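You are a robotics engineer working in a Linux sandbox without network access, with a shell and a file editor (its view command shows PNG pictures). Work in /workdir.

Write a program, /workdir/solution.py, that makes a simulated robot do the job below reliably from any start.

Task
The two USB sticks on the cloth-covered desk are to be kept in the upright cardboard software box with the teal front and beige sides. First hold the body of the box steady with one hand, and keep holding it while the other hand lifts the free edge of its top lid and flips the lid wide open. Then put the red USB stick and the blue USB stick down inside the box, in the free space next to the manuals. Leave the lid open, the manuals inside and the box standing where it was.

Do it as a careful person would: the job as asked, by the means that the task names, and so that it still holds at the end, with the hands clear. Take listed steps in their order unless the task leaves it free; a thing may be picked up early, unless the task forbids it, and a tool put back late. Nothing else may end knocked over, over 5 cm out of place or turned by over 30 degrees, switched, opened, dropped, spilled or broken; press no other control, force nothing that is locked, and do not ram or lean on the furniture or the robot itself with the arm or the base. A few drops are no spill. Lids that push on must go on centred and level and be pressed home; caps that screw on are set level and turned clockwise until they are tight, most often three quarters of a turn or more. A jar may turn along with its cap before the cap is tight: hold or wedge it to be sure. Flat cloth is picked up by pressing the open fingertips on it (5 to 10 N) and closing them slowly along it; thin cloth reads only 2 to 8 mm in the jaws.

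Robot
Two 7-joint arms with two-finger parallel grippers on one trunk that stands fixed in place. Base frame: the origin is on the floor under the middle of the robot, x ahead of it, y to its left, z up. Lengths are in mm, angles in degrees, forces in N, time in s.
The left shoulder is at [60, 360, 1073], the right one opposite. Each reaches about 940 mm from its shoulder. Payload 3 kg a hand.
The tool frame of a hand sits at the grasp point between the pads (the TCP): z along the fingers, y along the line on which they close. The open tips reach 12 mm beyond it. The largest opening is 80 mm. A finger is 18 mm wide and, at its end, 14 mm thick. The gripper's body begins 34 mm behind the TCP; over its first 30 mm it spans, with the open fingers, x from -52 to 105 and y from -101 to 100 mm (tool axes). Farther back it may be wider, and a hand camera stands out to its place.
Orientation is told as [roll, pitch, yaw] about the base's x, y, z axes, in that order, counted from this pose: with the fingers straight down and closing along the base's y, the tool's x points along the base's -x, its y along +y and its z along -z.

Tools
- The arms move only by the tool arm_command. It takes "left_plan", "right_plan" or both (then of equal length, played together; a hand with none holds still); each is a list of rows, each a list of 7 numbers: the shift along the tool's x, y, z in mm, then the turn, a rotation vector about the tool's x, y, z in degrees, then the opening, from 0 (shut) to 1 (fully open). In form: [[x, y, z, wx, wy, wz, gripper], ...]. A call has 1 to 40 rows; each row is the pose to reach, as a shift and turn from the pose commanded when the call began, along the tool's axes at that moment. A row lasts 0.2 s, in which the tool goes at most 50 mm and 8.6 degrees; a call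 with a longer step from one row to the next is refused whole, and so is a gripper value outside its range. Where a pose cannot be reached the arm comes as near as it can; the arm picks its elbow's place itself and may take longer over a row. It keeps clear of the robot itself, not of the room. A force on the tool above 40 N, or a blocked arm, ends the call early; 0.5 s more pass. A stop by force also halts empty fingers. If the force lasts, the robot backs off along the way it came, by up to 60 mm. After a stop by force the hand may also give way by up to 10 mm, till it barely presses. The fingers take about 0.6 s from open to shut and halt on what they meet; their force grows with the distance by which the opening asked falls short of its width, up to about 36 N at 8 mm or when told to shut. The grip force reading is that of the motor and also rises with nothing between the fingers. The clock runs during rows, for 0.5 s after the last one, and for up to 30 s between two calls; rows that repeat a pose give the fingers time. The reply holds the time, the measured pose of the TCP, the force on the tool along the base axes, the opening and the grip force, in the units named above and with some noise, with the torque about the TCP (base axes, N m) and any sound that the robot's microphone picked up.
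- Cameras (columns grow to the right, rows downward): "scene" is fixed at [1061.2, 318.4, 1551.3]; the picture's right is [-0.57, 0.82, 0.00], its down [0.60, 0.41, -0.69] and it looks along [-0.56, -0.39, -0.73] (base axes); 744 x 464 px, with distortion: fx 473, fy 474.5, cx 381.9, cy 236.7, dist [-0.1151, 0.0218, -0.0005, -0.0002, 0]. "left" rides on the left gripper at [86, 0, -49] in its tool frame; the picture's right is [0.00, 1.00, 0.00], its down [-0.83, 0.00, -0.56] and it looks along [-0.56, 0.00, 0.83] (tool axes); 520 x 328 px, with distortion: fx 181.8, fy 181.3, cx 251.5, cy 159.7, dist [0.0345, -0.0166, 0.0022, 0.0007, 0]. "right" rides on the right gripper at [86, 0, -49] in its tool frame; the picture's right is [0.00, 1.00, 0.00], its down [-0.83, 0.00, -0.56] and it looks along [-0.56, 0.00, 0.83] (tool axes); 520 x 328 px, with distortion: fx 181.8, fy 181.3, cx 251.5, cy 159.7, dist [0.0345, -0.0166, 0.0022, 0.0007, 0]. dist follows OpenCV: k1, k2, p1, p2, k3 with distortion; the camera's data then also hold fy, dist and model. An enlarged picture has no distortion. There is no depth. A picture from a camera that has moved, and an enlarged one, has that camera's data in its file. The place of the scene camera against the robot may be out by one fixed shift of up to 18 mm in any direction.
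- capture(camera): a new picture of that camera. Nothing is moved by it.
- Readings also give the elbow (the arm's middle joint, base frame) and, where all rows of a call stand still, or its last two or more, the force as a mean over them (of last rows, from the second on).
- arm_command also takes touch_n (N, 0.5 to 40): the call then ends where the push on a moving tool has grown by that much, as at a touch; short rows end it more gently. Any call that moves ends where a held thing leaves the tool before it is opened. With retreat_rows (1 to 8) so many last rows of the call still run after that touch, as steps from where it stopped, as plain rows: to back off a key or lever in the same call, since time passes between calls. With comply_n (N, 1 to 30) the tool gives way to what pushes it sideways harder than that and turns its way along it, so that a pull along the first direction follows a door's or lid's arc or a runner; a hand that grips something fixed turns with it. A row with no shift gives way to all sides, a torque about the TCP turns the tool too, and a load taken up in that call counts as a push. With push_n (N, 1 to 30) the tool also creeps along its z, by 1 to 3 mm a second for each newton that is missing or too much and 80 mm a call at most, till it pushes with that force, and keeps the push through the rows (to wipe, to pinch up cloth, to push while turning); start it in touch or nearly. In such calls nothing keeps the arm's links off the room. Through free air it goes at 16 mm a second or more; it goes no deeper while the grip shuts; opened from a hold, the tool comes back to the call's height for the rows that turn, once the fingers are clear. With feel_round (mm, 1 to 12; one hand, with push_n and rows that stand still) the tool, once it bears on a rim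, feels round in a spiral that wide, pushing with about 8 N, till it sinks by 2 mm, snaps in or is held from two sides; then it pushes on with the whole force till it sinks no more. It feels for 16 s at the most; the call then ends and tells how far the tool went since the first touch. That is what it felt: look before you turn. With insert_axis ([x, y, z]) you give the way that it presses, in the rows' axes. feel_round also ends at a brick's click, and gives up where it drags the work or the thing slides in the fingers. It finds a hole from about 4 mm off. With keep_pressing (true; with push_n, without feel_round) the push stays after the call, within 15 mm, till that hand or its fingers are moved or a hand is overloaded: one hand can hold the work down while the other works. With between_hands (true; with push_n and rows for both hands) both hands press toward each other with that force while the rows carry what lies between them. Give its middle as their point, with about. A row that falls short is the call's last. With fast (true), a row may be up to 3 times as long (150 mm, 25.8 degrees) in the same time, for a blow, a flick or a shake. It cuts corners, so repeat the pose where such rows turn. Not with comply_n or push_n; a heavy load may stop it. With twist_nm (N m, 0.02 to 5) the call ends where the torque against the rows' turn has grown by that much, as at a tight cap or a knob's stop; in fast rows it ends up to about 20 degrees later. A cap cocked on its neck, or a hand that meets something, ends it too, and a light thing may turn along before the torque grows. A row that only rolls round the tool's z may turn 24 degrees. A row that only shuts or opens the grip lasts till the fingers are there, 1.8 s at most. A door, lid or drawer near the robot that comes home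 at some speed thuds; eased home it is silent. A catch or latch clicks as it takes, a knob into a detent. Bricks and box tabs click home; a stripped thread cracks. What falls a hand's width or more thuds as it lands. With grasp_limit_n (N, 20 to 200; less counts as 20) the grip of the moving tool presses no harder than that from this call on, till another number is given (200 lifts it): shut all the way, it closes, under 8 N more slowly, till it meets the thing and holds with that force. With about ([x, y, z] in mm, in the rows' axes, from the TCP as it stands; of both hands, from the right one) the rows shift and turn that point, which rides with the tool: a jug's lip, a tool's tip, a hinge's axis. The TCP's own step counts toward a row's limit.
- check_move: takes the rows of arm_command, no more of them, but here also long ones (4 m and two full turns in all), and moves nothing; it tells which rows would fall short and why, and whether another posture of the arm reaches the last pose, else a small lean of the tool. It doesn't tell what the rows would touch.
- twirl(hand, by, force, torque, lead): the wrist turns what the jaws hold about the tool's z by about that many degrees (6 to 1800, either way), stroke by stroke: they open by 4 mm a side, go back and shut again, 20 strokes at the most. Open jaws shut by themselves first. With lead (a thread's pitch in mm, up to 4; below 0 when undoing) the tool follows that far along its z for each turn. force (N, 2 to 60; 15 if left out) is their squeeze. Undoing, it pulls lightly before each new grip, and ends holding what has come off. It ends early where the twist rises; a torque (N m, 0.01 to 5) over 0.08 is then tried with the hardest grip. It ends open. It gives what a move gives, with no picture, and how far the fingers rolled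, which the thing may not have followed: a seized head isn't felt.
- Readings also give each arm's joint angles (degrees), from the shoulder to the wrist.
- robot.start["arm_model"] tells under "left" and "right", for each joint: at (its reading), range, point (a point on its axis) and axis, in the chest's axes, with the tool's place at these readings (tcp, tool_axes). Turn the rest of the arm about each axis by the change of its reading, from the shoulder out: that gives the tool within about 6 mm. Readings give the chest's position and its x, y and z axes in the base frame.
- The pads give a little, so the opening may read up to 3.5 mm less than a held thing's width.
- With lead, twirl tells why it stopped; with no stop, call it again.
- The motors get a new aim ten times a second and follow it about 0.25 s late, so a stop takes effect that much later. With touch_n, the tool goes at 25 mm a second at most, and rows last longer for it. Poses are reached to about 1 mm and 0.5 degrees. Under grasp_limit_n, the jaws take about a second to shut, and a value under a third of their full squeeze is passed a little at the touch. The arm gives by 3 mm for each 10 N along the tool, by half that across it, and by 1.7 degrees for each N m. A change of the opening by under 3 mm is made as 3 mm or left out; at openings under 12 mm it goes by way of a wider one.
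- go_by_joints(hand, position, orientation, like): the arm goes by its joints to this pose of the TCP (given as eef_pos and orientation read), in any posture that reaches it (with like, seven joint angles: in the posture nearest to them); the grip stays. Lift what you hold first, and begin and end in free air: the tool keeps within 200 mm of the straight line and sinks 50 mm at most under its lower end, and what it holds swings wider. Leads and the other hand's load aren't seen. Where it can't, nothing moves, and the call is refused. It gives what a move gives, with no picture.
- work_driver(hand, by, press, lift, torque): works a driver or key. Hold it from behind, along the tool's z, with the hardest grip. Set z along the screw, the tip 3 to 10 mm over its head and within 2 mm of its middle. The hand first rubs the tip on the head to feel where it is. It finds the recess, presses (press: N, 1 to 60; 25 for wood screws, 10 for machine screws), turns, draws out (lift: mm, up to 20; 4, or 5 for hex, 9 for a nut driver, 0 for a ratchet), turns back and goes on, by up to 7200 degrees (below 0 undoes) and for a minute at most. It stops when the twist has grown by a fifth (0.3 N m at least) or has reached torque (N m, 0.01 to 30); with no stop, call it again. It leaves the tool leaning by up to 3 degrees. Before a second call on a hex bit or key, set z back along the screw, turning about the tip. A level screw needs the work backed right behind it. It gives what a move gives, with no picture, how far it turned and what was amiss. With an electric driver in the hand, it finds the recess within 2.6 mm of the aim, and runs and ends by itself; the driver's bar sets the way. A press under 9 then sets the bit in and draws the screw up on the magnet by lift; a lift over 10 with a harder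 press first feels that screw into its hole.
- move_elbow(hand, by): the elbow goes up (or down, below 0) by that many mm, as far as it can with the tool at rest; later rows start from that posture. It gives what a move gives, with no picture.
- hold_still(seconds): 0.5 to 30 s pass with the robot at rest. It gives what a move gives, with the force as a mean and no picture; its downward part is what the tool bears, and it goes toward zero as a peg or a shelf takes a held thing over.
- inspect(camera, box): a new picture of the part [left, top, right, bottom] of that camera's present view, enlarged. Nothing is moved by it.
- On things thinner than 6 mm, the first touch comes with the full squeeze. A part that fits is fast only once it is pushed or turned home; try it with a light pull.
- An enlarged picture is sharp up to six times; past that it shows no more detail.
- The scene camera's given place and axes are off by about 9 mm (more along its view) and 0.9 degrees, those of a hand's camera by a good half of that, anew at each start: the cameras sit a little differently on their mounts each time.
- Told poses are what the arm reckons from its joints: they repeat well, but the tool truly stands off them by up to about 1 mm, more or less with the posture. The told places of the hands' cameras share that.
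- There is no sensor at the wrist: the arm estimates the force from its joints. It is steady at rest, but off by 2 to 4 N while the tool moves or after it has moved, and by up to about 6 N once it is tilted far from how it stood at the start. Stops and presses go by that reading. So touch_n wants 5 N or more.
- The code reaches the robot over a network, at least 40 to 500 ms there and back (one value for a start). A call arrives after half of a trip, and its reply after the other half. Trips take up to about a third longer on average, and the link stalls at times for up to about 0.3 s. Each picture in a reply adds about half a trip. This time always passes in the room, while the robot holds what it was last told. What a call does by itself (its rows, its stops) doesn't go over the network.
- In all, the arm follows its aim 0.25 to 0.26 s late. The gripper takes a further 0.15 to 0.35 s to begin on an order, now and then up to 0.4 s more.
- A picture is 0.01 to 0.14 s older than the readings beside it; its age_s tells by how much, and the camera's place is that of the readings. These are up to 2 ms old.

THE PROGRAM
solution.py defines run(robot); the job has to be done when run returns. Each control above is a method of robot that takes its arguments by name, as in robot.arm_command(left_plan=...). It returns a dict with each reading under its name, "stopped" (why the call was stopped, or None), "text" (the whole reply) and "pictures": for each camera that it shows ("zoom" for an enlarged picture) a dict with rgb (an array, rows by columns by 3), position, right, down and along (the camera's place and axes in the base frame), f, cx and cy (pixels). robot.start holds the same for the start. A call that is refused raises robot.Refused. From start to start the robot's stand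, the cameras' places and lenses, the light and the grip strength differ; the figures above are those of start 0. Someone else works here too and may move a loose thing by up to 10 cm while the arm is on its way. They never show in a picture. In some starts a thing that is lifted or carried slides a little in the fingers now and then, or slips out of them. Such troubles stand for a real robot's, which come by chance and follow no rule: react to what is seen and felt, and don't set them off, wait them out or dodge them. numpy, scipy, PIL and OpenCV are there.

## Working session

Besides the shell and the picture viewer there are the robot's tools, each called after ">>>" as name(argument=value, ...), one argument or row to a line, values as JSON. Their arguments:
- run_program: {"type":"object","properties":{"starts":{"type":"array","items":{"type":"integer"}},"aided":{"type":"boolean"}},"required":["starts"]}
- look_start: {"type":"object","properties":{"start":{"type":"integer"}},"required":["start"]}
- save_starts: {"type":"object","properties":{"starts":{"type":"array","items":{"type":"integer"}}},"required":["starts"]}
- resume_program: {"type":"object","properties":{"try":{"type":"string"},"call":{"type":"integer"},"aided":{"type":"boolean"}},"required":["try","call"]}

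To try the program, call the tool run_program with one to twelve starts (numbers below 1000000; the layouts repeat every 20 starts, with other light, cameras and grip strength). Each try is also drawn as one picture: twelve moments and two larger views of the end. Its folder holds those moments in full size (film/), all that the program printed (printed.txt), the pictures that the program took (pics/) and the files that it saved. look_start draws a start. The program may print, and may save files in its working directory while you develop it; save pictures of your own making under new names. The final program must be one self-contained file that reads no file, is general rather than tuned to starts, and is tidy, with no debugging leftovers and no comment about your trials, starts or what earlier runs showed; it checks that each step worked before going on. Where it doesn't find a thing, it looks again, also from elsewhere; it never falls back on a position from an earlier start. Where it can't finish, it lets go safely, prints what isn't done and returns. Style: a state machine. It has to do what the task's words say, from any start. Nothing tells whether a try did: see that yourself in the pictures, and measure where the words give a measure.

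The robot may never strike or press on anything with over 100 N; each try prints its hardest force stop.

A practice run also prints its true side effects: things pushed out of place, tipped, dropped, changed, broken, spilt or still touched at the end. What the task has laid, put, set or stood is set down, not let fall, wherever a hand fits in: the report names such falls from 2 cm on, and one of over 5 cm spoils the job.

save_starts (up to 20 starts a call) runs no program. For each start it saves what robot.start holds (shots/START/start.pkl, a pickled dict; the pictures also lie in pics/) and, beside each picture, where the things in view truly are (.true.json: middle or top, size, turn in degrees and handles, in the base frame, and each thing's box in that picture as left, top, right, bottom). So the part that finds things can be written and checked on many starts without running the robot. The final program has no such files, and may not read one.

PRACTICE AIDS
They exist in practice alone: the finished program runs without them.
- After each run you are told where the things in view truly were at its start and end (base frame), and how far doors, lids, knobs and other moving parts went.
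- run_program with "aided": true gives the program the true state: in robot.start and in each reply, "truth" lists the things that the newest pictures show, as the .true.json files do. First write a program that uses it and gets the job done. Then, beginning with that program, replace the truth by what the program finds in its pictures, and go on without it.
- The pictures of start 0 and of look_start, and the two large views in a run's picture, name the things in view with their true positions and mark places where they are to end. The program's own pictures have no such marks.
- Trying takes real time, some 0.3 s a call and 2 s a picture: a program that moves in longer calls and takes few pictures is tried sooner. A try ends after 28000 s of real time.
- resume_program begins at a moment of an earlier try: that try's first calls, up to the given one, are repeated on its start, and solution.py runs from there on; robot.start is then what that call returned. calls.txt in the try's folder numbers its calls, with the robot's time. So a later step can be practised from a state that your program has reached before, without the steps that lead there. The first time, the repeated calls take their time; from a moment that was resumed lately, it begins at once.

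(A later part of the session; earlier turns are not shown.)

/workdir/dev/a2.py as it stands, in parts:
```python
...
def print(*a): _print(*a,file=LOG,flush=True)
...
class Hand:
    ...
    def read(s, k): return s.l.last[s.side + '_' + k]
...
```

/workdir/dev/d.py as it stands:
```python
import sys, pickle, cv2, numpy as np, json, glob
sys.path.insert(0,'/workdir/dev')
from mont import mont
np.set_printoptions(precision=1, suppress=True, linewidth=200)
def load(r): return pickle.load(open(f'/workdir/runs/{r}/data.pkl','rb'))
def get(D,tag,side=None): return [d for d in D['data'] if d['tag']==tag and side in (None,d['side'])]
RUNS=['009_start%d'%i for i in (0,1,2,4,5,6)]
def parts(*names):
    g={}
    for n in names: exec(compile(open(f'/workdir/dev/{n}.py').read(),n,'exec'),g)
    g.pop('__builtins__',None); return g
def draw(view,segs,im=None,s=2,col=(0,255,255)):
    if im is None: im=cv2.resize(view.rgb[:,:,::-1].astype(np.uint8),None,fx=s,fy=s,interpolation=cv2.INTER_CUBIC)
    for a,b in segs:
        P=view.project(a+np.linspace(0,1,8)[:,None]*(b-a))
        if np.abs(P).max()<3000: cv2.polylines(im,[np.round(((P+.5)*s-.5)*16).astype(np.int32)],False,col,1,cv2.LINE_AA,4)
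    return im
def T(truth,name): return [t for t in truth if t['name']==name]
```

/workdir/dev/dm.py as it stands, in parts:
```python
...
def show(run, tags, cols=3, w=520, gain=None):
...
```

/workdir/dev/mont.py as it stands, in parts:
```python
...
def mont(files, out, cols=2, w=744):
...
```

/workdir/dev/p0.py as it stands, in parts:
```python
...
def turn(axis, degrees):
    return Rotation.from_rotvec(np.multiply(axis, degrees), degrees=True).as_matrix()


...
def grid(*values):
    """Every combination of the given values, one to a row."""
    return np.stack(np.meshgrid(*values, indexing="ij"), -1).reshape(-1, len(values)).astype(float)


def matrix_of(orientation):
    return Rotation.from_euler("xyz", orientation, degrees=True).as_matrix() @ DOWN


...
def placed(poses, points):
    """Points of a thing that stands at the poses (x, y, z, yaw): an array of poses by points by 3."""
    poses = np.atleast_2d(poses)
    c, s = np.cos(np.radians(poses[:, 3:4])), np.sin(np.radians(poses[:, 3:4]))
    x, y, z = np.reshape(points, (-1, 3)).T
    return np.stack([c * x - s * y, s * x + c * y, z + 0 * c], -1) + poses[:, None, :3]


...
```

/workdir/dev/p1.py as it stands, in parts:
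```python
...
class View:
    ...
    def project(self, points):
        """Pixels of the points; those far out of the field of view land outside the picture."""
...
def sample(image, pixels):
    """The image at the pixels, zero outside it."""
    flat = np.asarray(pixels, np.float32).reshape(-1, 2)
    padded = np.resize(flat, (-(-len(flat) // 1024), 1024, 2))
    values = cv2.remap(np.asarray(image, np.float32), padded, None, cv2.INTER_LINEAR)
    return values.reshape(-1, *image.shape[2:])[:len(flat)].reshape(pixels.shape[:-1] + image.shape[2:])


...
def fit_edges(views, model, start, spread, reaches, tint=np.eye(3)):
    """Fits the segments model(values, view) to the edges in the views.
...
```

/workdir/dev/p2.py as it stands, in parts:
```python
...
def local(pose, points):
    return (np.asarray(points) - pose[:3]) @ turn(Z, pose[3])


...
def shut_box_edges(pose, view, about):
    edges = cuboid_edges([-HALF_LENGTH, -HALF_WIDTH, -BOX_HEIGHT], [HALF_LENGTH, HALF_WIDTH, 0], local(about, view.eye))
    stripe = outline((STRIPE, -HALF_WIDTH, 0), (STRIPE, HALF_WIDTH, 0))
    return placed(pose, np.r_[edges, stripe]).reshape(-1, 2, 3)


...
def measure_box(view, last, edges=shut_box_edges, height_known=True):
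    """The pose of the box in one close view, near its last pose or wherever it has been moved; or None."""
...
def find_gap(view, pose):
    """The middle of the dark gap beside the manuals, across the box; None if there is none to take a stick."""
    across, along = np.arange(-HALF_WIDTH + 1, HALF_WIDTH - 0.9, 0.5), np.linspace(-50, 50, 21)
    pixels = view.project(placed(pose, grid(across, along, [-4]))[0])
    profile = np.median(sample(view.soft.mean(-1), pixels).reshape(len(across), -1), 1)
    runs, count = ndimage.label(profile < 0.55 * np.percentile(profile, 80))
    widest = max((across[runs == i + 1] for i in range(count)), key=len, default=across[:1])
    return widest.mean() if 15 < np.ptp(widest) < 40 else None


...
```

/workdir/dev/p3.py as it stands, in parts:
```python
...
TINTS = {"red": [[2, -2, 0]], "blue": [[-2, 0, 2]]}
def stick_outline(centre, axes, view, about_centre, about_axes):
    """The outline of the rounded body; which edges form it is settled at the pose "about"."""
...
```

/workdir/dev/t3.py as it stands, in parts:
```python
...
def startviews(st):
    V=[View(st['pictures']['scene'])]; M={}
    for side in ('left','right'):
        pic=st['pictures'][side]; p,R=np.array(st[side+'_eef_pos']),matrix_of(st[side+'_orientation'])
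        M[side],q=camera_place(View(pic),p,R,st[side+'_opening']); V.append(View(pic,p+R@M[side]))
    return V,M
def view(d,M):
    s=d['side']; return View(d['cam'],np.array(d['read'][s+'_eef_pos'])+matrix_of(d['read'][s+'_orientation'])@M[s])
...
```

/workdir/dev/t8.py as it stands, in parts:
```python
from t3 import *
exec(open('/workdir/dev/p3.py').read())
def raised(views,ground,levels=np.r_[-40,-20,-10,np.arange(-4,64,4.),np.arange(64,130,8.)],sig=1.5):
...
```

```bash
cd /workdir; cat dev/t3.py dev/t4.py; cat dev/dm.py dev/mont.py; ls runs; cat dev/pr.sh; cat shots/0/pics/000_scene.true.json | head -c 5000
```

```text
from d import *
import time
for n in ('p0','p1','p2'): exec(open(f'/workdir/dev/{n}.py').read())
def startviews(st):
    V=[View(st['pictures']['scene'])]; M={}
    for side in ('left','right'):
        pic=st['pictures'][side]; p,R=np.array(st[side+'_eef_pos']),matrix_of(st[side+'_orientation'])
        M[side],q=camera_place(View(pic),p,R,st[side+'_opening']); V.append(View(pic,p+R@M[side]))
    return V,M
def view(d,M):
    s=d['side']; return View(d['cam'],np.array(d['read'][s+'_eef_pos'])+matrix_of(d['read'][s+'_orientation'])@M[s])
if __name__=='__main__':
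  for i in range(20):
    st=pickle.load(open(f'/workdir/shots/{i}/start.pkl','rb')); V,M=startviews(st)
    tr=np.array([T(json.load(open(f'/workdir/shots/{i}/pics/000_{c}.true.json'))['things'],'software box') for c in ('left','right','scene')],object)
    tr=[np.array(t['centre'])+[0,0,69] for x in tr for t in x][0]
    t=time.time(); out=[]
    for vs in (V,V[:1],V[1:2],V[2:]):
        p,s=search_box(vs); out.append('%s %.1f'%(None if p is None else np.round(p-np.r_[tr,0]).astype(int),s))
    print(i,' | '.join(out),'%.1fs'%(time.time()-t))
from t3 import *
for r in RUNS+['008_start3']:
    D=load(r); V,M=startviews(D['start']); rough,s=search_box(V)
    tr=np.r_[np.array(T(D['start']['truth'],'software box')[0]['centre'])+[0,0,69],0]
    out=[]; t=time.time()
    for tag,g,hk in (('box_side',rough,False),('box_side',tr+[25,-25,20,5],False),('box_near',tr+[60,-50,0,10],True),('box_top',tr+[-30,60,0,-12],True),('box_held',tr,True)):
        p=measure_box(view(get(D,tag)[0],M),g,height_known=hk); out.append(str(None if p is None else p-tr))
    vo=view(get(D,'open')[0],M); vh=view(get(D,'box_held')[0],M)
    print(r[-1],' | '.join(out),'lid',lid_angle(vo,p),T(get(D,'open')[0]['truth'],'software box lid')[0]['now'],lid_angle(vh,p),'gap',find_gap(vo,p),find_gap(vh,p),'%.1f'%(time.time()-t))
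import sys, pickle, cv2, numpy as np
sys.path.insert(0,'/workdir/dev')
from mont import mont
def show(run, tags, cols=3, w=520, gain=None):
    ims=[]
    for r in run if isinstance(run,list) else [run]:
        D=pickle.load(open(f'/workdir/runs/{r}/data.pkl','rb'))['data']
        for i,d in enumerate(D):
            if tags is None or d['tag'] in tags or i in tags:
                im=d['cam']['rgb'][:,:,::-1].copy()
                if gain: im=np.clip(im*float(gain),0,255).astype(np.uint8)
                cv2.putText(im,f"{r} {i} {d['tag']} {d['side'][0]}",(5,16),0,0.5,(0,255,255),1); ims.append(im)
    mont(ims,'/workdir/dev/m.png',cols,w)
import sys, cv2, numpy as np
def mont(files, out, cols=2, w=744):
    ims = []
    for f in files:
        im = cv2.imread(f) if isinstance(f, str) else f
        im = cv2.resize(im, (w, int(round(im.shape[0] * w / im.shape[1]))), interpolation=cv2.INTER_CUBIC if w > im.shape[1] else cv2.INTER_AREA)
        if isinstance(f, str): cv2.putText(im, '/'.join(f.split('/')[-3::2]), (5, 16), 0, 0.5, (0, 255, 255), 1)
        ims.append(im)
    h = max(i.shape[0] for i in ims)
    ims = [np.pad(i, ((0, h - i.shape[0]), (0, 0), (0, 0))) for i in ims]
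    while len(ims) % cols: ims.append(ims[0] * 0)
    cv2.imwrite(out, np.vstack([np.hstack(ims[i:i + cols]) for i in range(0, len(ims), cols)]))
if __name__ == '__main__':
    mont(sys.argv[3:], 'dev/m.png', int(sys.argv[1]), int(sys.argv[2]))
002_start0
003_start0
004_start0
005_start0
006_start0
007_start0
008_start1
008_start3
009_start0
009_start1
009_start2
009_start4
009_start5
009_start6
010_start0
#!/bin/bash
sed -E -e "s/ q \[[^]]*\]//" -e "s/^\[\{'name': 'software box lid'.*'now': ([-0-9.]*).*'centre': (\[[^]]*\]).*'yaw': ([-0-9.]*).*/      LID \1 box \2 \3/" $1/printed.txt | cut -c1-${2:-200}
{"time_s": 0.0, "things": [{"name": "software box", "centre": [700.0, -239.0, 868.0], "size": [139.0, 58.0, 137.0], "yaw": 180.0, "tilt": 0, "foot_top_z": [800.0, 937.0], "box": [192, 203, 280, 296]}, {"name": "software box lid", "centre": [700.0, -239.0, 937.0], "handles": [[700.0, -210.0, 937.0]], "moves": "turns", "axis": [1.0, 0.0, 0.0], "pivot": [700.0, -268.0, 937.0], "now": -0.0, "shut_open": [0.0, 170.0], "box": [192, 191, 268, 249]}, {"name": "usb stick", "centre": [865.0, 0.0, 755.0], "size": [19.0, 10.0, 54.0], "yaw": -90.0, "tilt": 90, "foot_top_z": [750.0, 760.0], "box": [267, 388, 295, 419]}, {"name": "usb stick", "centre": [625.0, 180.0, 755.0], "size": [19.0, 10.0, 54.0], "yaw": -90.0, "tilt": 90, "foot_top_z": [750.0, 760.0], "box": [430, 342, 452, 370]}, {"name": "handbook cover", "centre": [711.0, -220.0, 799.0], "handles": [[808.0, -221.0, 799.0]], "moves": "turns", "axis": [-0.01, -1.0, 0.0], "pivot": [615.0, -219.0, 799.0], "now": -0.0, "shut_open": [0.0, 175.0], "box": [175, 242, 324, 338]}, {"name": "handbook", "centre": [710.0, -220.0, 787.0], "size": [231.0, 194.0, 25.0], "yaw": -91.0, "tilt": 0, "foot_top_z": [775.0, 800.0], "box": [176, 242, 325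, 344]}, {"name": "left mouse button", "centre": [710.0, 74.0, 774.0], "handles": [[712.0, 75.0, 778.0]], "moves": "slides", "axis": [0.0, 0.0, -1.0], "now": -0.0, "shut_open": [0.0, 1.0], "box": [353, 342, 379, 367]}]}
```

View /workdir/start0/pics/000_scene.png

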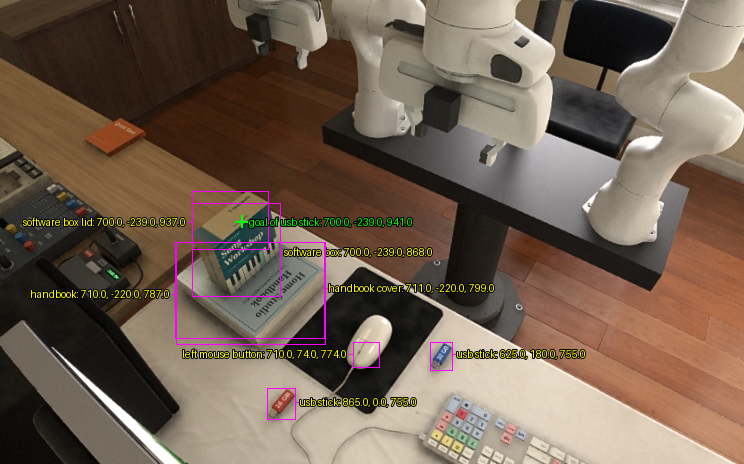

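```bash
cd /workdir/dev; cat > t10.py <<'E'
from t3 import *
ims=[]
for r in RUNS:
    D=load(r); V,M=startviews(D['start'])
    tr=np.r_[np.array(T(D['start']['truth'],'software box')[0]['centre'])+[0,0,69],0]
    p=measure_box(view(get(D,'box_held')[0],M),tr)
    vo=view(get(D,'open')[0],M)
    across, along = np.arange(-34,34, 2.0), np.linspace(-50, 50, 21)
    pixels = vo.project(placed(p, grid(across, along, [-4]))[0])
    profile = np.median(sample(vo.soft.mean(-1), pixels).reshape(len(across), -1), 1)
    print(r,profile.astype(int), local(p,vo.eye))
    ims.append(draw(vo,shut_box_edges(p,vo,p)))
mont(ims,'m.png',3,520)
E
python t10.py
```

```text
009_start0 [111 118 119 118 119 118 118 118 118 106 107  90 108 108 110 110 111 110 111 110 110 111 110 106 108 107 105 104 109 109 107 108 110 108] [ 99.1 -15.3 225.2]
009_start1 [98 97 99 99 98 97 98 98 94 91 91 78 92 92 94 93 92 93 94 95 95 95 95 86 85 96 84 83 91 87 86 86 89 89] [ 96.3 -14.1 222.5]
009_start2 [111 110 111 111 110 110 111 111 110 100 100  88 101 102 103 103 104 104 104 104 103 103 103 101 103 103 103 101 103 105 102 101 105 105] [ 97.8 -14.6 223.1]
009_start4 [103 109 110 109 109 108 110 106 102  91  91  81  93  93  95  95  97  98  97  95  96  95  97  85  84  97  85  83  96  96  96  95  93  93] [ 98.1 -14.9 219.4]
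009_start5 [95 96 95 96 96 95 94 91 92 89 89 90 88 87 88 91 89 90 92 90 88 91 88 90 89 91 91 92 90 91 91 89 90 92] [ 87.9 -16.5 219.1]
009_start6 [128 135 136 136 136 136 135 135 134 130 117 120 101 120 122 123 124 125 123 125 124 124 126 127 117 117 125 112 113 121 123 121 121 120] [104.4 -16.8 228.9]
```

View /workdir/dev/m.png

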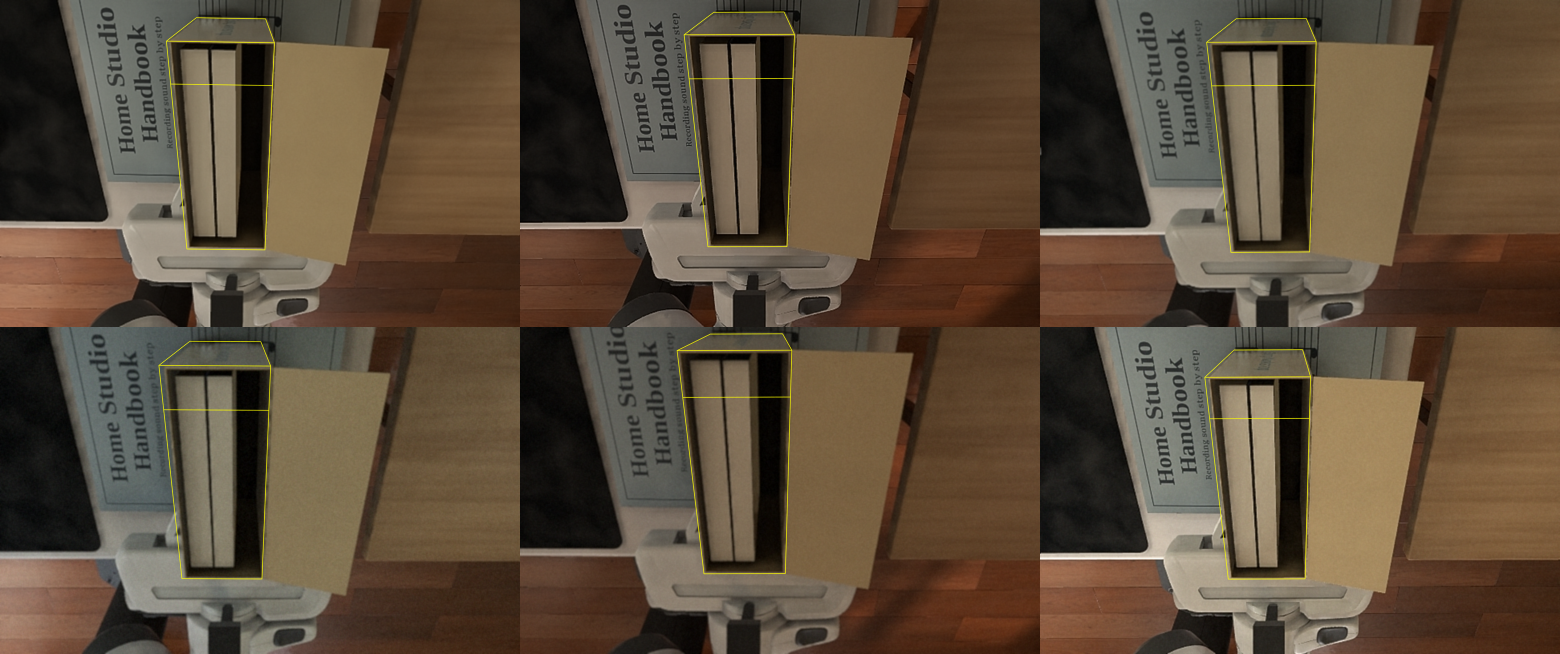

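```bash
cd /workdir/dev; python - <<'E'
s=open('p2.py').read()
s=s.replace("""    pixels = view.project(placed(pose, grid(across, along, [-4]))[0])
    profile = np.median(sample(view.soft.mean(-1), pixels).reshape(len(across), -1), 1)""","""    pixels = view.project(placed(pose, grid(along, across, [-4]))[0])
    profile = np.median(sample(view.soft.mean(-1), pixels).reshape(len(along), -1), 0)""")
open('p2.py','w').write(s)
E
python t4.py; python -c "
from dm import *
show(['009_start5','009_start1'],['box_side_full','box_side','box_near','box_near2','box_top_full','box_top','held','box_held'],4,420)"
```

```text
0 [-0.6 -0.5  0.2 -0. ] | [-0.6 -0.5  0.2 -0. ] | [-0.4 -1.8  1.  -0.1] | [-1.  -2.  -1.4 -0.3] | [-1.  -1.2 -1.8 -0.6] lid 161.68034727266715 162.9 -0.2521900383022246 gap -18.25 None 1.7
1 [1.  1.5 1.3 0.4] | None | [-0.4  0.6  1.2  0.1] | [-1.2 -1.7 -0.9  0.6] | [-1.5 -1.1 -0.8  0.4] lid 163.3158913590107 164.1 -0.17821347078892394 gap -18.25 None 1.7
2 [ 1.1 -0.2 -0.3  0.6] | [ 1.1 -0.2 -0.3  0.6] | [-0.2  1.4 -0.3  0.7] | [-0.6 -3.1  0.6  0.4] | [-1.3 -1.1 -0.3  0.2] lid 162.52975925843847 163.9 -0.407939806482578 gap -18.25 None 2.0
4 [-1.  -0.8 -0.3 -0.2] | [-1.  -0.8 -0.3 -0.2] | [-0.8 -0.3 -0.5 -0.2] | [-1.5 -0.9 -0.2 -0.1] | [-1.2 -0.   0.4 -0.3] lid 162.2564633212528 162.0 -0.03882808375228418 gap -18.75 None 1.7
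5 None | None | [0.5 2.1 0.4 0.6] | [-0.4 -2.2 -1.1 -0.2] | [-0.4 -2.2 -1.5  0.1] lid 161.08833847666492 162.8 -0.5174097498323971 gap -17.5 None 2.0
6 [ 0.2 -1.7  2.1 -0.4] | [ 0.3 -1.7  2.  -0.4] | [ 0.8 -0.4  0.7  0. ] | [-1.1  0.8 -1.2  0.2] | [-1.5  0.7 -1.7  0.2] lid 162.2271251256213 163.2 -0.29296261932008955 gap -18.5 None 2.1
3 [ 1.   1.3 -0.1  0.8] | [ 1.   1.3 -0.1  0.8] | [0.1 6.3 0.3 5.5] | [ 0.4 -1.2 -0.2 -0.6] | [ 0.4 -1.2 -0.3 -0.6] lid 162.72344786987185 163.5 -0.32995226875594363 gap -18.5 None 2.0
```

View /workdir/dev/m.png

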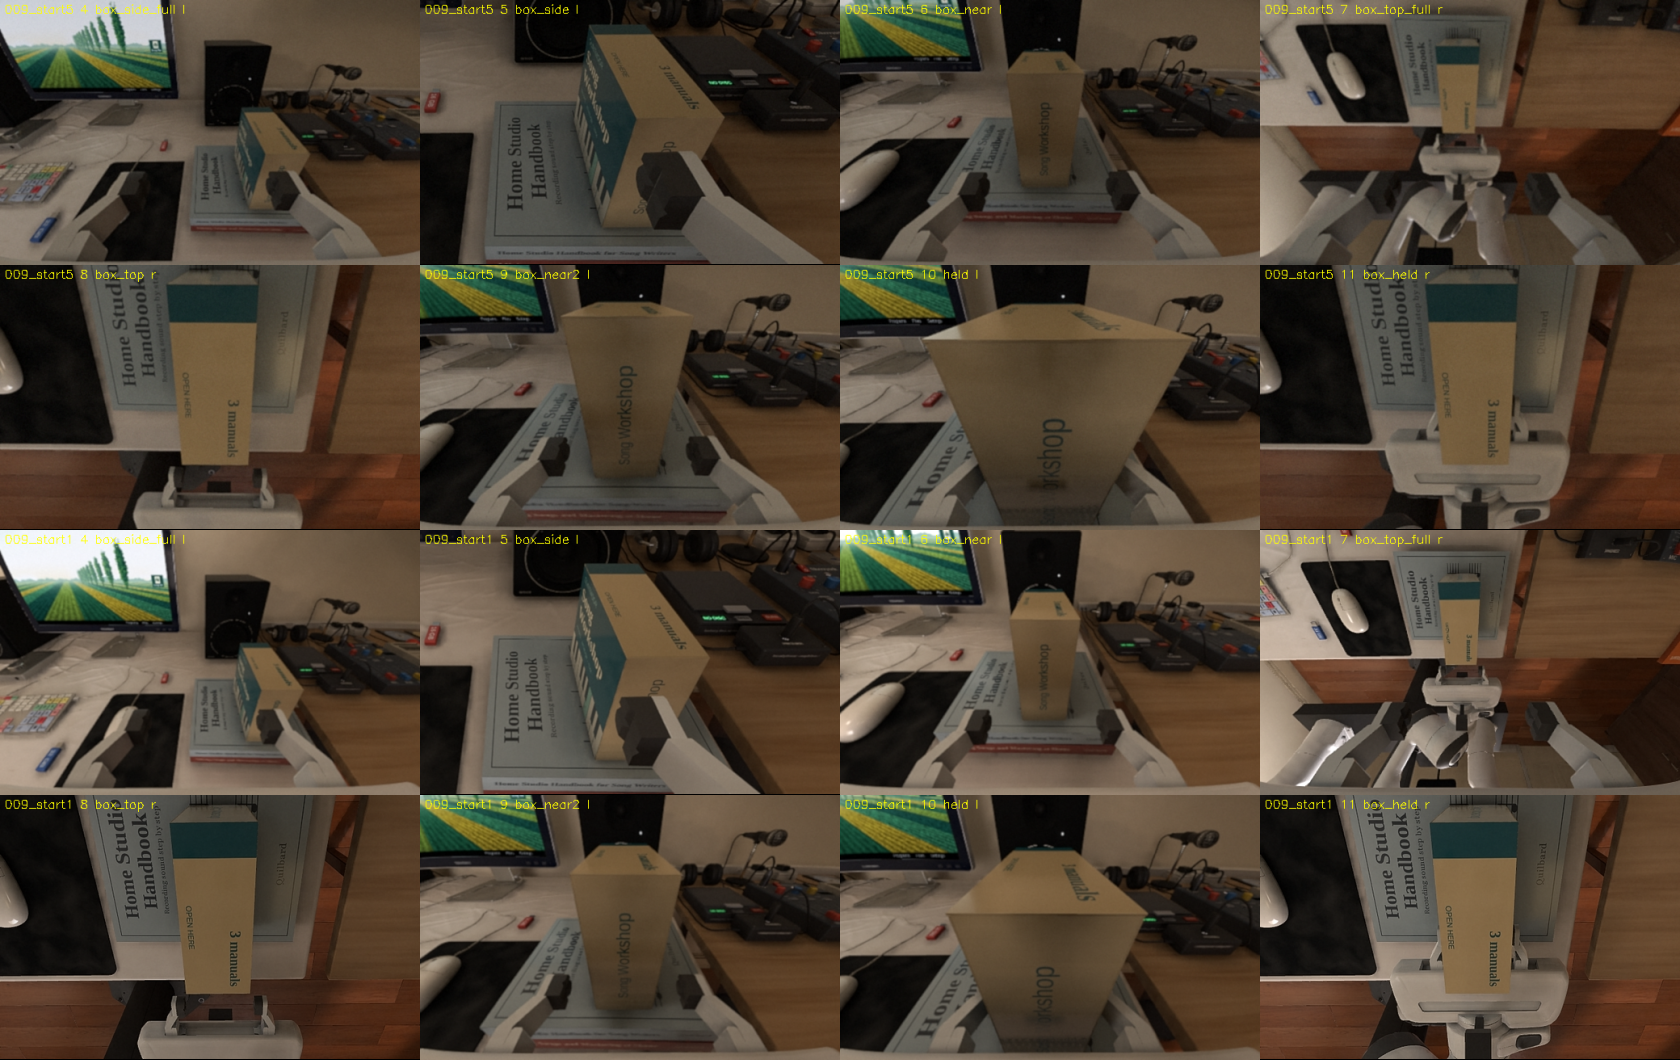

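```bash
cd /workdir/dev; cat t9.py | head -40; sed -n '1,200p' ../runs/009_start0/log.txt | cut -c1-230 | grep -E "swing|release|grip|STOP|touch" | head -24; python - <<'E'
from d import *
for i in range(0,20,2):
    st=pickle.load(open(f'/workdir/shots/{i}/start.pkl','rb')); print(i,st['left_eef_pos'],st['left_orientation'],st['right_eef_pos'],st['right_orientation'],st['chest position'])
D=load('009_start0'); print(D['data'][-1]['read'].keys()); print(D['start']['arm_model']['left'])
E
```

```text
from t3 import *
D=load('010_start0'); V,M=startviews(D['start']); ims=[]
for d in D['data']:
    v=view(d,M); p=np.array(d['read']['left_eef_pos']); R=matrix_of(d['read']['left_orientation'])
    r=R.T@v.axes[:,0]; k=int(np.abs(r).argmax()); e=np.eye(3)[k]
    a=np.arange(-130,130,.4); z=np.arange(-230,30,.4)
    P=p+(a[None,:,None]*e+z[:,None,None]*Z)@R.T
    im=np.clip(sample(v.rgb,v.project(P))*1.4,0,255).astype(np.uint8)[:,:,::-1].copy()
    for t in range(-120,121,20):
        c=int((t+130)/.4); im[::4,c]=(0,255,255); cv2.putText(im,str(t),(c-12,640),0,.35,(0,0,255))
    for t in range(-220,21,20):
        c=int((t+230)/.4); im[c,::4]=(0,255,255); cv2.putText(im,str(t),(0,c),0,.35,(0,0,255))
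    cv2.putText(im,'xy'[k]+' eye '+str(R.T@(v.eye-p)),(200,20),0,.5,(0,255,0)); ims.append(im)
mont(ims,'m.png',3,650)
swing t=17.8 right [ 520.7 -559.9 1200.2] err [0.7 0.1 0.2] [-0.1, -0.1, -180.0] F [0.9, 0.5, -4.5] open 79.9 0.0 q [43.6, -22.4, -56.7, 111.0, -18.7, 82.3, -188.4]  
swing t=21.4 left [ 540.2 -129.1  992.4] err [-0.3 -0.1  0.4] [-65.8, 90.0, 114.3] F [-1.5, -0.1, 2.7] open 79.6 0.0 q [86.9, 31.3, -32.2, 113.9, -107.3, 59.3, -29.7]  
grip t=35.7 left [ 650.5 -239.5  862.2] err [ 0.  -0.5  0.2] [-80.6, 90.0, 99.6] F [-1.2, 0.1, 1.8] open 57.1 18.1 q [68.8, 69.5, -24.0, 64.7, -96.6, 53.7, -39.5]  
touch t=42.6 right [ 695.  -251.   938.1] err [0.  3.2 0.6] [-4.9, 0.1, 180.0] F [0.3, 0.7, -1.8] open 79.9 0.0 q [46.2, 31.8, -42.5, 104.0, 31.9, 55.0, -191.0] STOP stopped in row 10 (right hand): the force on the tool changed by
    t=42.6 left [ 650.5 -239.9  862.2] err [ 0.  -0.9  0.2] [-87.3, 89.6, 92.7] F [-0.9, -0.5, 1.9] open 57.1 17.5 q [68.8, 69.5, -24.0, 64.6, -96.7, 53.6, -39.8] STOP stopped in row 10 (right hand): the force on the tool changed 
swing t=66.1 left [770.1  -0.6 969.6] err [ 0.1 -0.6 -0.4] [0.1, 24.8, -180.0] F [-0.9, 0.4, 0.1] open 79.9 0.1 q [12.4, 43.0, 21.5, 79.3, -38.3, 42.6, -129.6]  
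go t=78.0 left [849.2  -0.3 765.3] err [ 0.2 -0.3  4.3] [0.0, 32.1, -180.0] F [-1.2, -0.1, 0.1] open 40.1 0.1 q [19.8, 81.7, 13.4, 40.3, -43.7, 33.9, -130.1] STOP stopped in row 3 (left hand): the force on the tool changed by as m
grip t=80.2 left [849.3  -0.2 765.3] err [0.1 0.1 0. ] [0.1, 32.1, -180.0] F [-1.3, 0.0, 0.0] open 18.0 36.3 q [19.7, 81.7, 13.4, 40.3, -43.7, 33.9, -130.1]  
swing t=88.2 left [ 725.7  -69.  1007.2] err [0.7 0.  0.2] [0.1, -58.0, -90.0] F [-1.6, 2.7, 1.3] open 18.0 36.5 q [9.1, 41.8, 22.0, 81.5, 55.8, 47.0, -103.0]  
release t=97.5 left [ 724.5 -245.9  950.9] err [-0.5  0.1 -0.1] [0.2, -58.0, -90.2] F [-1.1, 1.5, 1.1] open 40.1 0.1 q [29.8, 72.8, 19.4, 36.6, 42.4, 45.6, -83.3]  thud
swing t=108.7 left [568.8 179.9 970.6] err [-0.2 -0.1  0.6] [0.2, 25.1, -179.8] F [-0.5, -0.4, 0.1] open 40.1 0.0 q [6.3, 0.6, 11.4, 142.3, -30.2, 14.9, -134.4]  
go t=120.0 left [609.1 180.3 765.1] err [0.1 0.3 4.1] [0.2, 25.0, -179.8] F [-2.0, -0.3, 1.0] open 40.1 0.1 q [15.1, 36.9, -4.4, 118.8, -91.7, 2.4, -76.5] STOP stopped in row 3 (left hand): the force on the tool changed by as much
grip t=122.2 left [609.2 180.3 765.2] err [0.1 0.  0.1] [0.2, 25.0, -179.8] F [-1.3, -0.4, -0.5] open 18.0 36.5 q [15.1, 36.9, -4.4, 118.7, -91.8, 2.3, -76.4]  
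swing t=130.9 left [ 675.6  -68.8 1007.3] err [0.6 0.2 0.3] [0.3, -64.9, -90.2] F [-2.6, 2.2, 0.3] open 18.0 35.5 q [1.5, 36.2, 31.0, 94.9, 67.3, 43.6, -115.3]  
release t=139.9 left [ 674.9 -245.9  951.1] err [-0.1  0.1  0.1] [-0.1, -65.0, -89.9] F [-2.1, 1.8, 1.2] open 40.1 0.0 q [22.1, 59.6, 29.7, 65.0, 57.2, 33.6, -103.1]  thud
0 [606.2, 135.3, 1207.8] [0.3, -0.1, -0.2] [482.2, -277.8, 1153.5] [0.0, 0.1, 0.0] [-0.1, 0.1, 1073.2]
2 [567.5, 138.2, 1248.0] [0.0, 0.0, 0.0] [434.3, -283.1, 1200.6] [0.0, 0.0, 0.0] [0.0, -0.0, 1072.9]
4 [555.2, 32.9, 1235.7] [0.0, 0.0, 0.0] [512.2, -474.6, 1217.1] [0.0, 0.0, 0.0] [0.2, -0.1, 1072.9]
6 [473.5, 105.7, 1256.7] [0.0, 0.0, 0.0] [455.9, -320.6, 1208.4] [-0.1, 0.1, 0.0] [0.0, 0.0, 1073.0]
8 [557.9, 45.0, 1237.8] [0.0, 0.0, 0.0] [575.4, -373.1, 1239.0] [0.1, 0.0, 0.0] [0.1, -0.0, 1073.0]
10 [533.4, 18.4, 1257.9] [0.0, 0.0, 0.0] [504.5, -466.5, 1235.6] [0.0, 0.0, 0.0] [-0.0, 0.1, 1072.9]
12 [554.6, 77.6, 1238.8] [0.0, 0.0, 0.0] [531.2, -331.6, 1164.7] [-0.1, 0.0, 0.0] [-0.1, -0.1, 1073.2]
14 [669.9, 178.9, 1161.2] [0.0, 0.0, 0.0] [490.3, -286.7, 1211.7] [0.0, 0.0, 0.0] [-0.1, 0.0, 1073.1]
16 [677.3, 149.1, 1175.9] [0.0, 0.0, -0.1] [492.3, -384.4, 1162.3] [0.0, 0.1, 0.0] [0.2, -0.1, 1073.2]
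18 [638.5, 171.1, 1246.1] [-0.1, 0.0, 0.0] [422.6, -327.5, 1238.0] [0.1, 0.0, -0.1] [-0.1, -0.0, 1073.0]
dict_keys(['stopped', 'text', 'time_s', 'left_eef_pos', 'left_orientation', 'left_contact_force', 'left_moment', 'left_opening', 'left_gripper_force', 'left_joint angles', 'left_elbow', 'right_eef_pos', 'right_orientation', 'right_contact_force', 'right_moment', 'right_opening', 'right_gripper_force', 'right_joint angles', 'right_elbow', "right joints allow a turn about the tool's z of", 'chest position', 'chest axes'])
{'at': [18.33, 5.33, 4.39, 91.75, -0.72, 82.91, 22.62], 'range': [[-164.0, 164.0], [-99.0, 99.0], [-164.0, 164.0], [6.0, 174.0], [-164.0, 164.0], [-33.0, 179.0], [-209.0, 119.0]], 'point': [[60.0, 360.0, 0.0], [60.0, 360.0, 0.0], [87.9, 350.8, 314.6], [163.6, 319.0, 307.0], [524.6, 168.2, 341.6], [524.6, 168.2, 341.6], [606.0, 134.7, 234.7]], 'axis': [[0.0, 0.0, -1.0], [0.3145, 0.9492, 0.0], [-0.0882, 0.0292, -0.9957], [0.386, 0.9225, -0.0071], [-0.9152, 0.3839, 0.123], [0.3874, 0.9219, 0.0054], [-0.0024, -0.0048, 1.0]], 'slides': [False, False, False, False, False, False, False], 'tcp': [606.3, 135.1, 134.7], 'tool_axes': [[-1.0, 0.003, -0.0024], [0.003, 1.0, 0.0048], [0.0024, 0.0048, -1.0]]}
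```

```bash
cd /workdir/dev; cat > p4.py <<'E'
def measure_held(view, colour, hand_pose, last):
    """How the stick sits in the fingers, as its centre and axes in tool axes; None if it is not seen there."""
    point, axes = hand_pose
    centre, body = last

    def held(values):
        pivot = turn(Y, values[3])
        return pivot @ (centre + values[:3] - PINCH) + PINCH, pivot @ body

    def model(values, view, about):
        (now, now_axes), (then, then_axes) = held(values), held(about)
        return stick_outline(point + axes @ now, axes @ now_axes, view, point + axes @ then, axes @ then_axes)

    def fit(start):
        return fit_edges([view], model, start, np.array([4, 2, 4, 8]), (12, 7, 4, 3), TINTS[colour])

    best = fit(np.zeros(4))
    if best[1] < 0.7:
        starts = product((0, -7, 7), (0, -12, 12, -25, 25, -40, 40))
        best = max((fit([*slide * body[:, 0], pivot]) for slide, pivot in starts), key=lambda found: found[1])
    return held(best[0]) if best[1] > 0.5 else None


E
cat > t11.py <<'E'
from t3 import *
exec(open('/workdir/dev/p3.py').read()); PINCH=np.array([0,0,7.]); exec(open('/workdir/dev/p4.py').read().replace("return held(best[0]) if best[1] > 0.5 else None","return held(best[0]),best"))
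ims=[]
for r in RUNS:
    D=load(r); V,M=startviews(D['start'])
    for c in ('red','blue'):
        out=[]
        o=get(D,c+'_grip')[-1]['read']; G=matrix_of(o['left_orientation'])
        last=(G.T@[10,0,-10],G.T)
        for tag in ('lift','turned','over'):
            d=get(D,c+'_'+tag)[-1]; v=view(d,M); p=np.array(d['read']['left_eef_pos']); R=matrix_of(d['read']['left_orientation'])
            t=time.time(); (ce,bo),(val,sh)=measure_held(v,c,(p,R),last)
            tr=[(np.array(k['centre'])-p)@R for k in T(d['truth'],'usb stick') if np.linalg.norm(k['centre']-p)<50]
            err=(ce+6*bo[:,0]-tr[0])@bo if tr else None
            out.append(f'{val} {sh:.2f} err {err} {time.time()-t:.1f}s')
            if tag!='turned' and r in RUNS[2:5]: ims.append(draw(v,stick_outline(p+R@ce,R@bo,v,p+R@ce,R@bo),s=1))
        print(r[-1],c,' | '.join(out))
mont(ims,'m.png',4,400)
E
python t11.py
```

```text
0 red [-5.5  0.5  2.4 18.1] 0.81 err [-1.9 -1.2 -1.3] 1.2s | [-1.7  0.2  0.   3.7] 0.77 err [ 0.6  0.1 -0.3] 0.0s | [-2.1  0.3  0.2  3.4] 0.77 err [-0.4  0.3 -1. ] 0.0s
0 blue [-3.2  0.5  0.3  3.3] 0.77 err [-2.8 -0.1 -1.1] 0.0s | [-3.   0.1  0.1  3.7] 0.81 err [-0.7  0.2 -0.4] 0.0s | [-3.   0.2 -0.   4. ] 0.81 err [-0.6  0.2 -0.2] 0.0s
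1 red [-1.8  0.1  0.4  1.7] 0.88 err [-0.9  0.5 -1.2] 0.0s | [-1.6  0.3  0.1  4.9] 0.81 err [-0.7 -0.6 -0.2] 0.0s | [-2.   0.5  0.1  4.8] 0.92 err [-0.9 -0.2 -0. ] 0.0s
1 blue [-3.5  0.3  0.5  3.8] 0.88 err [-2.3  0.3 -1.4] 0.0s | [-1.9  0.2 -0.5  6.4] 0.85 err [-1.6 -0.5  1.2] 0.0s | [-2.7  0.3 -0.4  5.2] 0.85 err [-1.8 -0.3  0.5] 0.0s
2 red [-1.3  0.  -0.1 -0.4] 0.81 err [-1.4 -0.5 -0.6] 1.1s | [-7.4  0.5 -1.7 -3.6] 0.80 err [-8.2 -0.4 -2.8] 1.3s | [-0.9 -0.2 -0.7  5.3] 0.73 err [-1.1  0.3  1.4] 0.1s
2 blue [-2.2  0.1  0.2  2.3] 0.73 err [-1.8 -0.5 -0.4] 0.0s | [-1.  -0.2 -0.6  5.5] 0.77 err [-1.2  0.3  1.1] 0.0s | [-1.  -0.5 -0.7  5.6] 0.81 err [-1.5  0.2  1.6] 0.0s
4 red [-5.6  0.3  1.4 18.4] 0.82 err [-1.8 -1.4 -0.2] 1.2s | [-1.9  0.1  0.4 -2.9] 0.81 err [-0.1  0.9 -0.3] 0.1s | [-1.8  0.1  0.6 -3.7] 0.84 err [ 0.3  1.4 -0.7] 0.0s
4 blue [-4.8  0.3  1.8 15. ] 0.93 err [-2.4 -1.3 -1. ] 1.1s | [-2.6  0.2 -0.4  4.5] 0.88 err [-1.4  0.9 -0.2] 0.0s | [-2.7  0.2 -0.4  4. ] 0.88 err [-1.   1.  -0.9] 0.0s
5 red [-1.5  0.1 -0.4  0.8] 0.81 err [-0.9  0.6 -1.9] 0.0s | [-1.6 -0.1 -1.   5. ] 0.77 err [0.  0.5 1. ] 0.1s | [-10.1   0.1  -2.   18.3] 0.74 err [-6.3 -0.5  1.5] 1.4s
5 blue [-1.5  0.2  0.3  2.5] 0.77 err [-0.9 -0.4 -1.5] 0.0s | [-1.  -0.2 -0.5  5. ] 0.81 err [-0.2  0.3  0.9] 0.1s | [-1.5 -0.  -0.   4.1] 0.73 err [-0.6  0.5 -0.1] 0.1s
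6 red [-1.4  0.1  0.7  1.4] 0.85 err [-1.1  0.7 -1.4] 0.0s | [-1.  -0.1 -0.   4.9] 0.77 err [-1.2 -0.6  0.5] 0.0s | [-1.3 -0.  -0.   4.7] 0.85 err [-2.1 -0.7  1.4] 0.0s
6 blue [-2.2  0.1  0.7  3.5] 0.92 err [-1.9 -0.  -0.7] 0.0s | [-1.6  0.1 -0.2  5.7] 0.85 err [-1.5 -0.1  0.4] 0.0s | [-1.6  0.3 -0.2  5.7] 0.88 err [-2.1  0.2  0.9] 0.0s
```

View /workdir/dev/m.png

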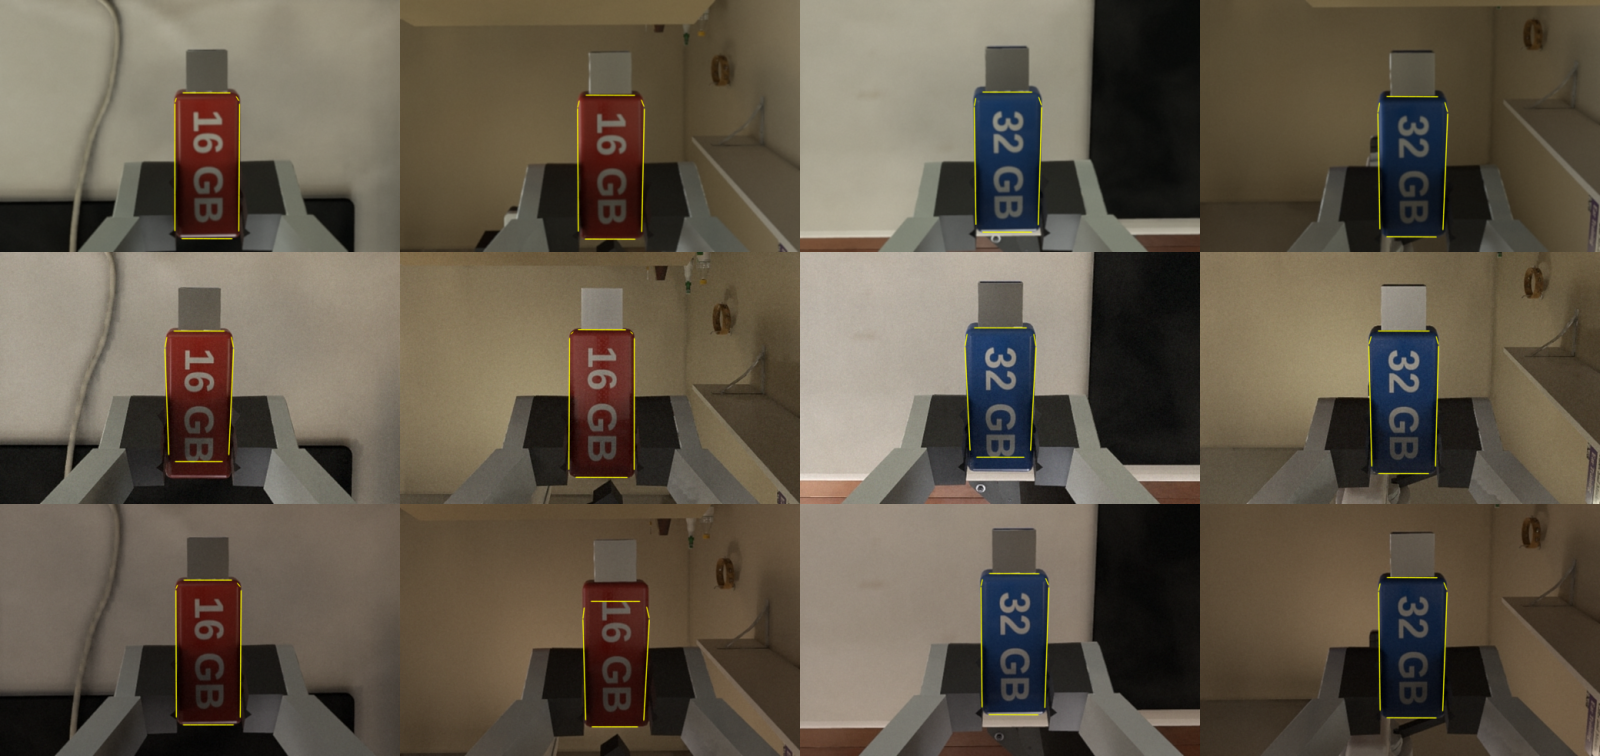

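```bash
cd /workdir/dev; grep -h "in hand" ../runs/009_start{0,4,5}/log.txt | head -30; python - <<'E'
from t3 import *
exec(open('/workdir/dev/p3.py').read())
ims=[]
for r,c,tag in (('009_start4','red','lift'),('009_start5','red','over'),('009_start2','blue','over'),('009_start0','blue','lift')):
    D=load(r); V,M=startviews(D['start']); d=get(D,c+'_'+tag)[-1]; v=view(d,M)
    o=get(D,c+'_grip')[-1]['read']; G=matrix_of(o['left_orientation']); p=np.array(d['read']['left_eef_pos']); R=matrix_of(d['read']['left_orientation'])
    ce,bo=G.T@[10,0,-10],G.T
    v.rgb=np.clip(v.rgb*1.5,0,255)
    im=draw(v,stick_outline(p+R@ce,R@bo,v,p+R@ce,R@bo),s=2); u=v.project(p+R@ce)*2
    ims.append(im[130:650,int(u[0])-190:int(u[0])+190])
    print(v.size,(v.eye-p)@R, (v.eye-p-R@ce)@R@bo)
mont(ims,'m.png',4,380)
E
```

```text
      in hand [ 7.8 -1.2 17.1] -90.0 90
      in hand [ 8.5 -0.8 17. ] -90.0 90
      in hand [ 8.4 -0.4 16.7] -90.0 90
      in hand [ 6.7  0.3 16. ] 0.0 0
      in hand [ 7.6  0.6 16.2] 0.0 0
      in hand [10.   0.3 15.9] -90.0 90
      in hand [10.6  0.5 15.7] -90.0 90
      in hand [10.4 -0.5 15.8] -90.0 90
      in hand [ 8.6  0.4 15.3] 0.0 0
      in hand [ 8.5  0.4 15.3] 0.0 0
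      in hand [ 8.  -0.5 16.8] -90.0 90
      in hand [ 8.  -1.  17.1] -90.0 90
      in hand [ 7.3  0.  17.9] -90.0 86
      in hand [ 6.1  1.  17.5] 0.0 4
      in hand [ 5.9  1.5 17.2] 0.0 5
      in hand [10.2 -0.1 15.6] -90.0 90
      in hand [10.5 -1.  15.3] -90.0 90
      in hand [10.1 -0.4 15.4] -90.0 90
      in hand [ 9.6  1.  15.1] 0.0 0
      in hand [ 9.4  1.1 14.4] 0.0 0
      in hand [ 8.5  0.8 16. ] -90.0 90
      in hand [ 8.6  0.7 15.3] -90.0 90
      in hand [ 8.7  0.7 16.4] -90.0 90
      in hand [ 7.   0.3 16.3] -1.0 0
      in hand [ 6.5 -0.4 18. ] 0.0 0
      in hand [10.9 -0.1 15.8] -90.0 90
      in hand [10.6 -0.1 14.8] -90.0 90
      in hand [11.   0.9 14.5] -90.0 90
      in hand [ 9.8  0.2 15.4] 0.0 0
      in hand [ 9.9  0.6 15.3] 0.0 0
[520 327] [ 81.1  -0.  -49.8] [32.3  0.3 95.2]
[520 327] [ 82.1  -3.  -51.7] [32.3  3.  97.3]
[520 327] [ 87.3  -2.7 -48.4] [48.7  2.8 90.8]
[520 327] [ 83.5   2.8 -49.3] [44.9 -2.5 90. ]
```

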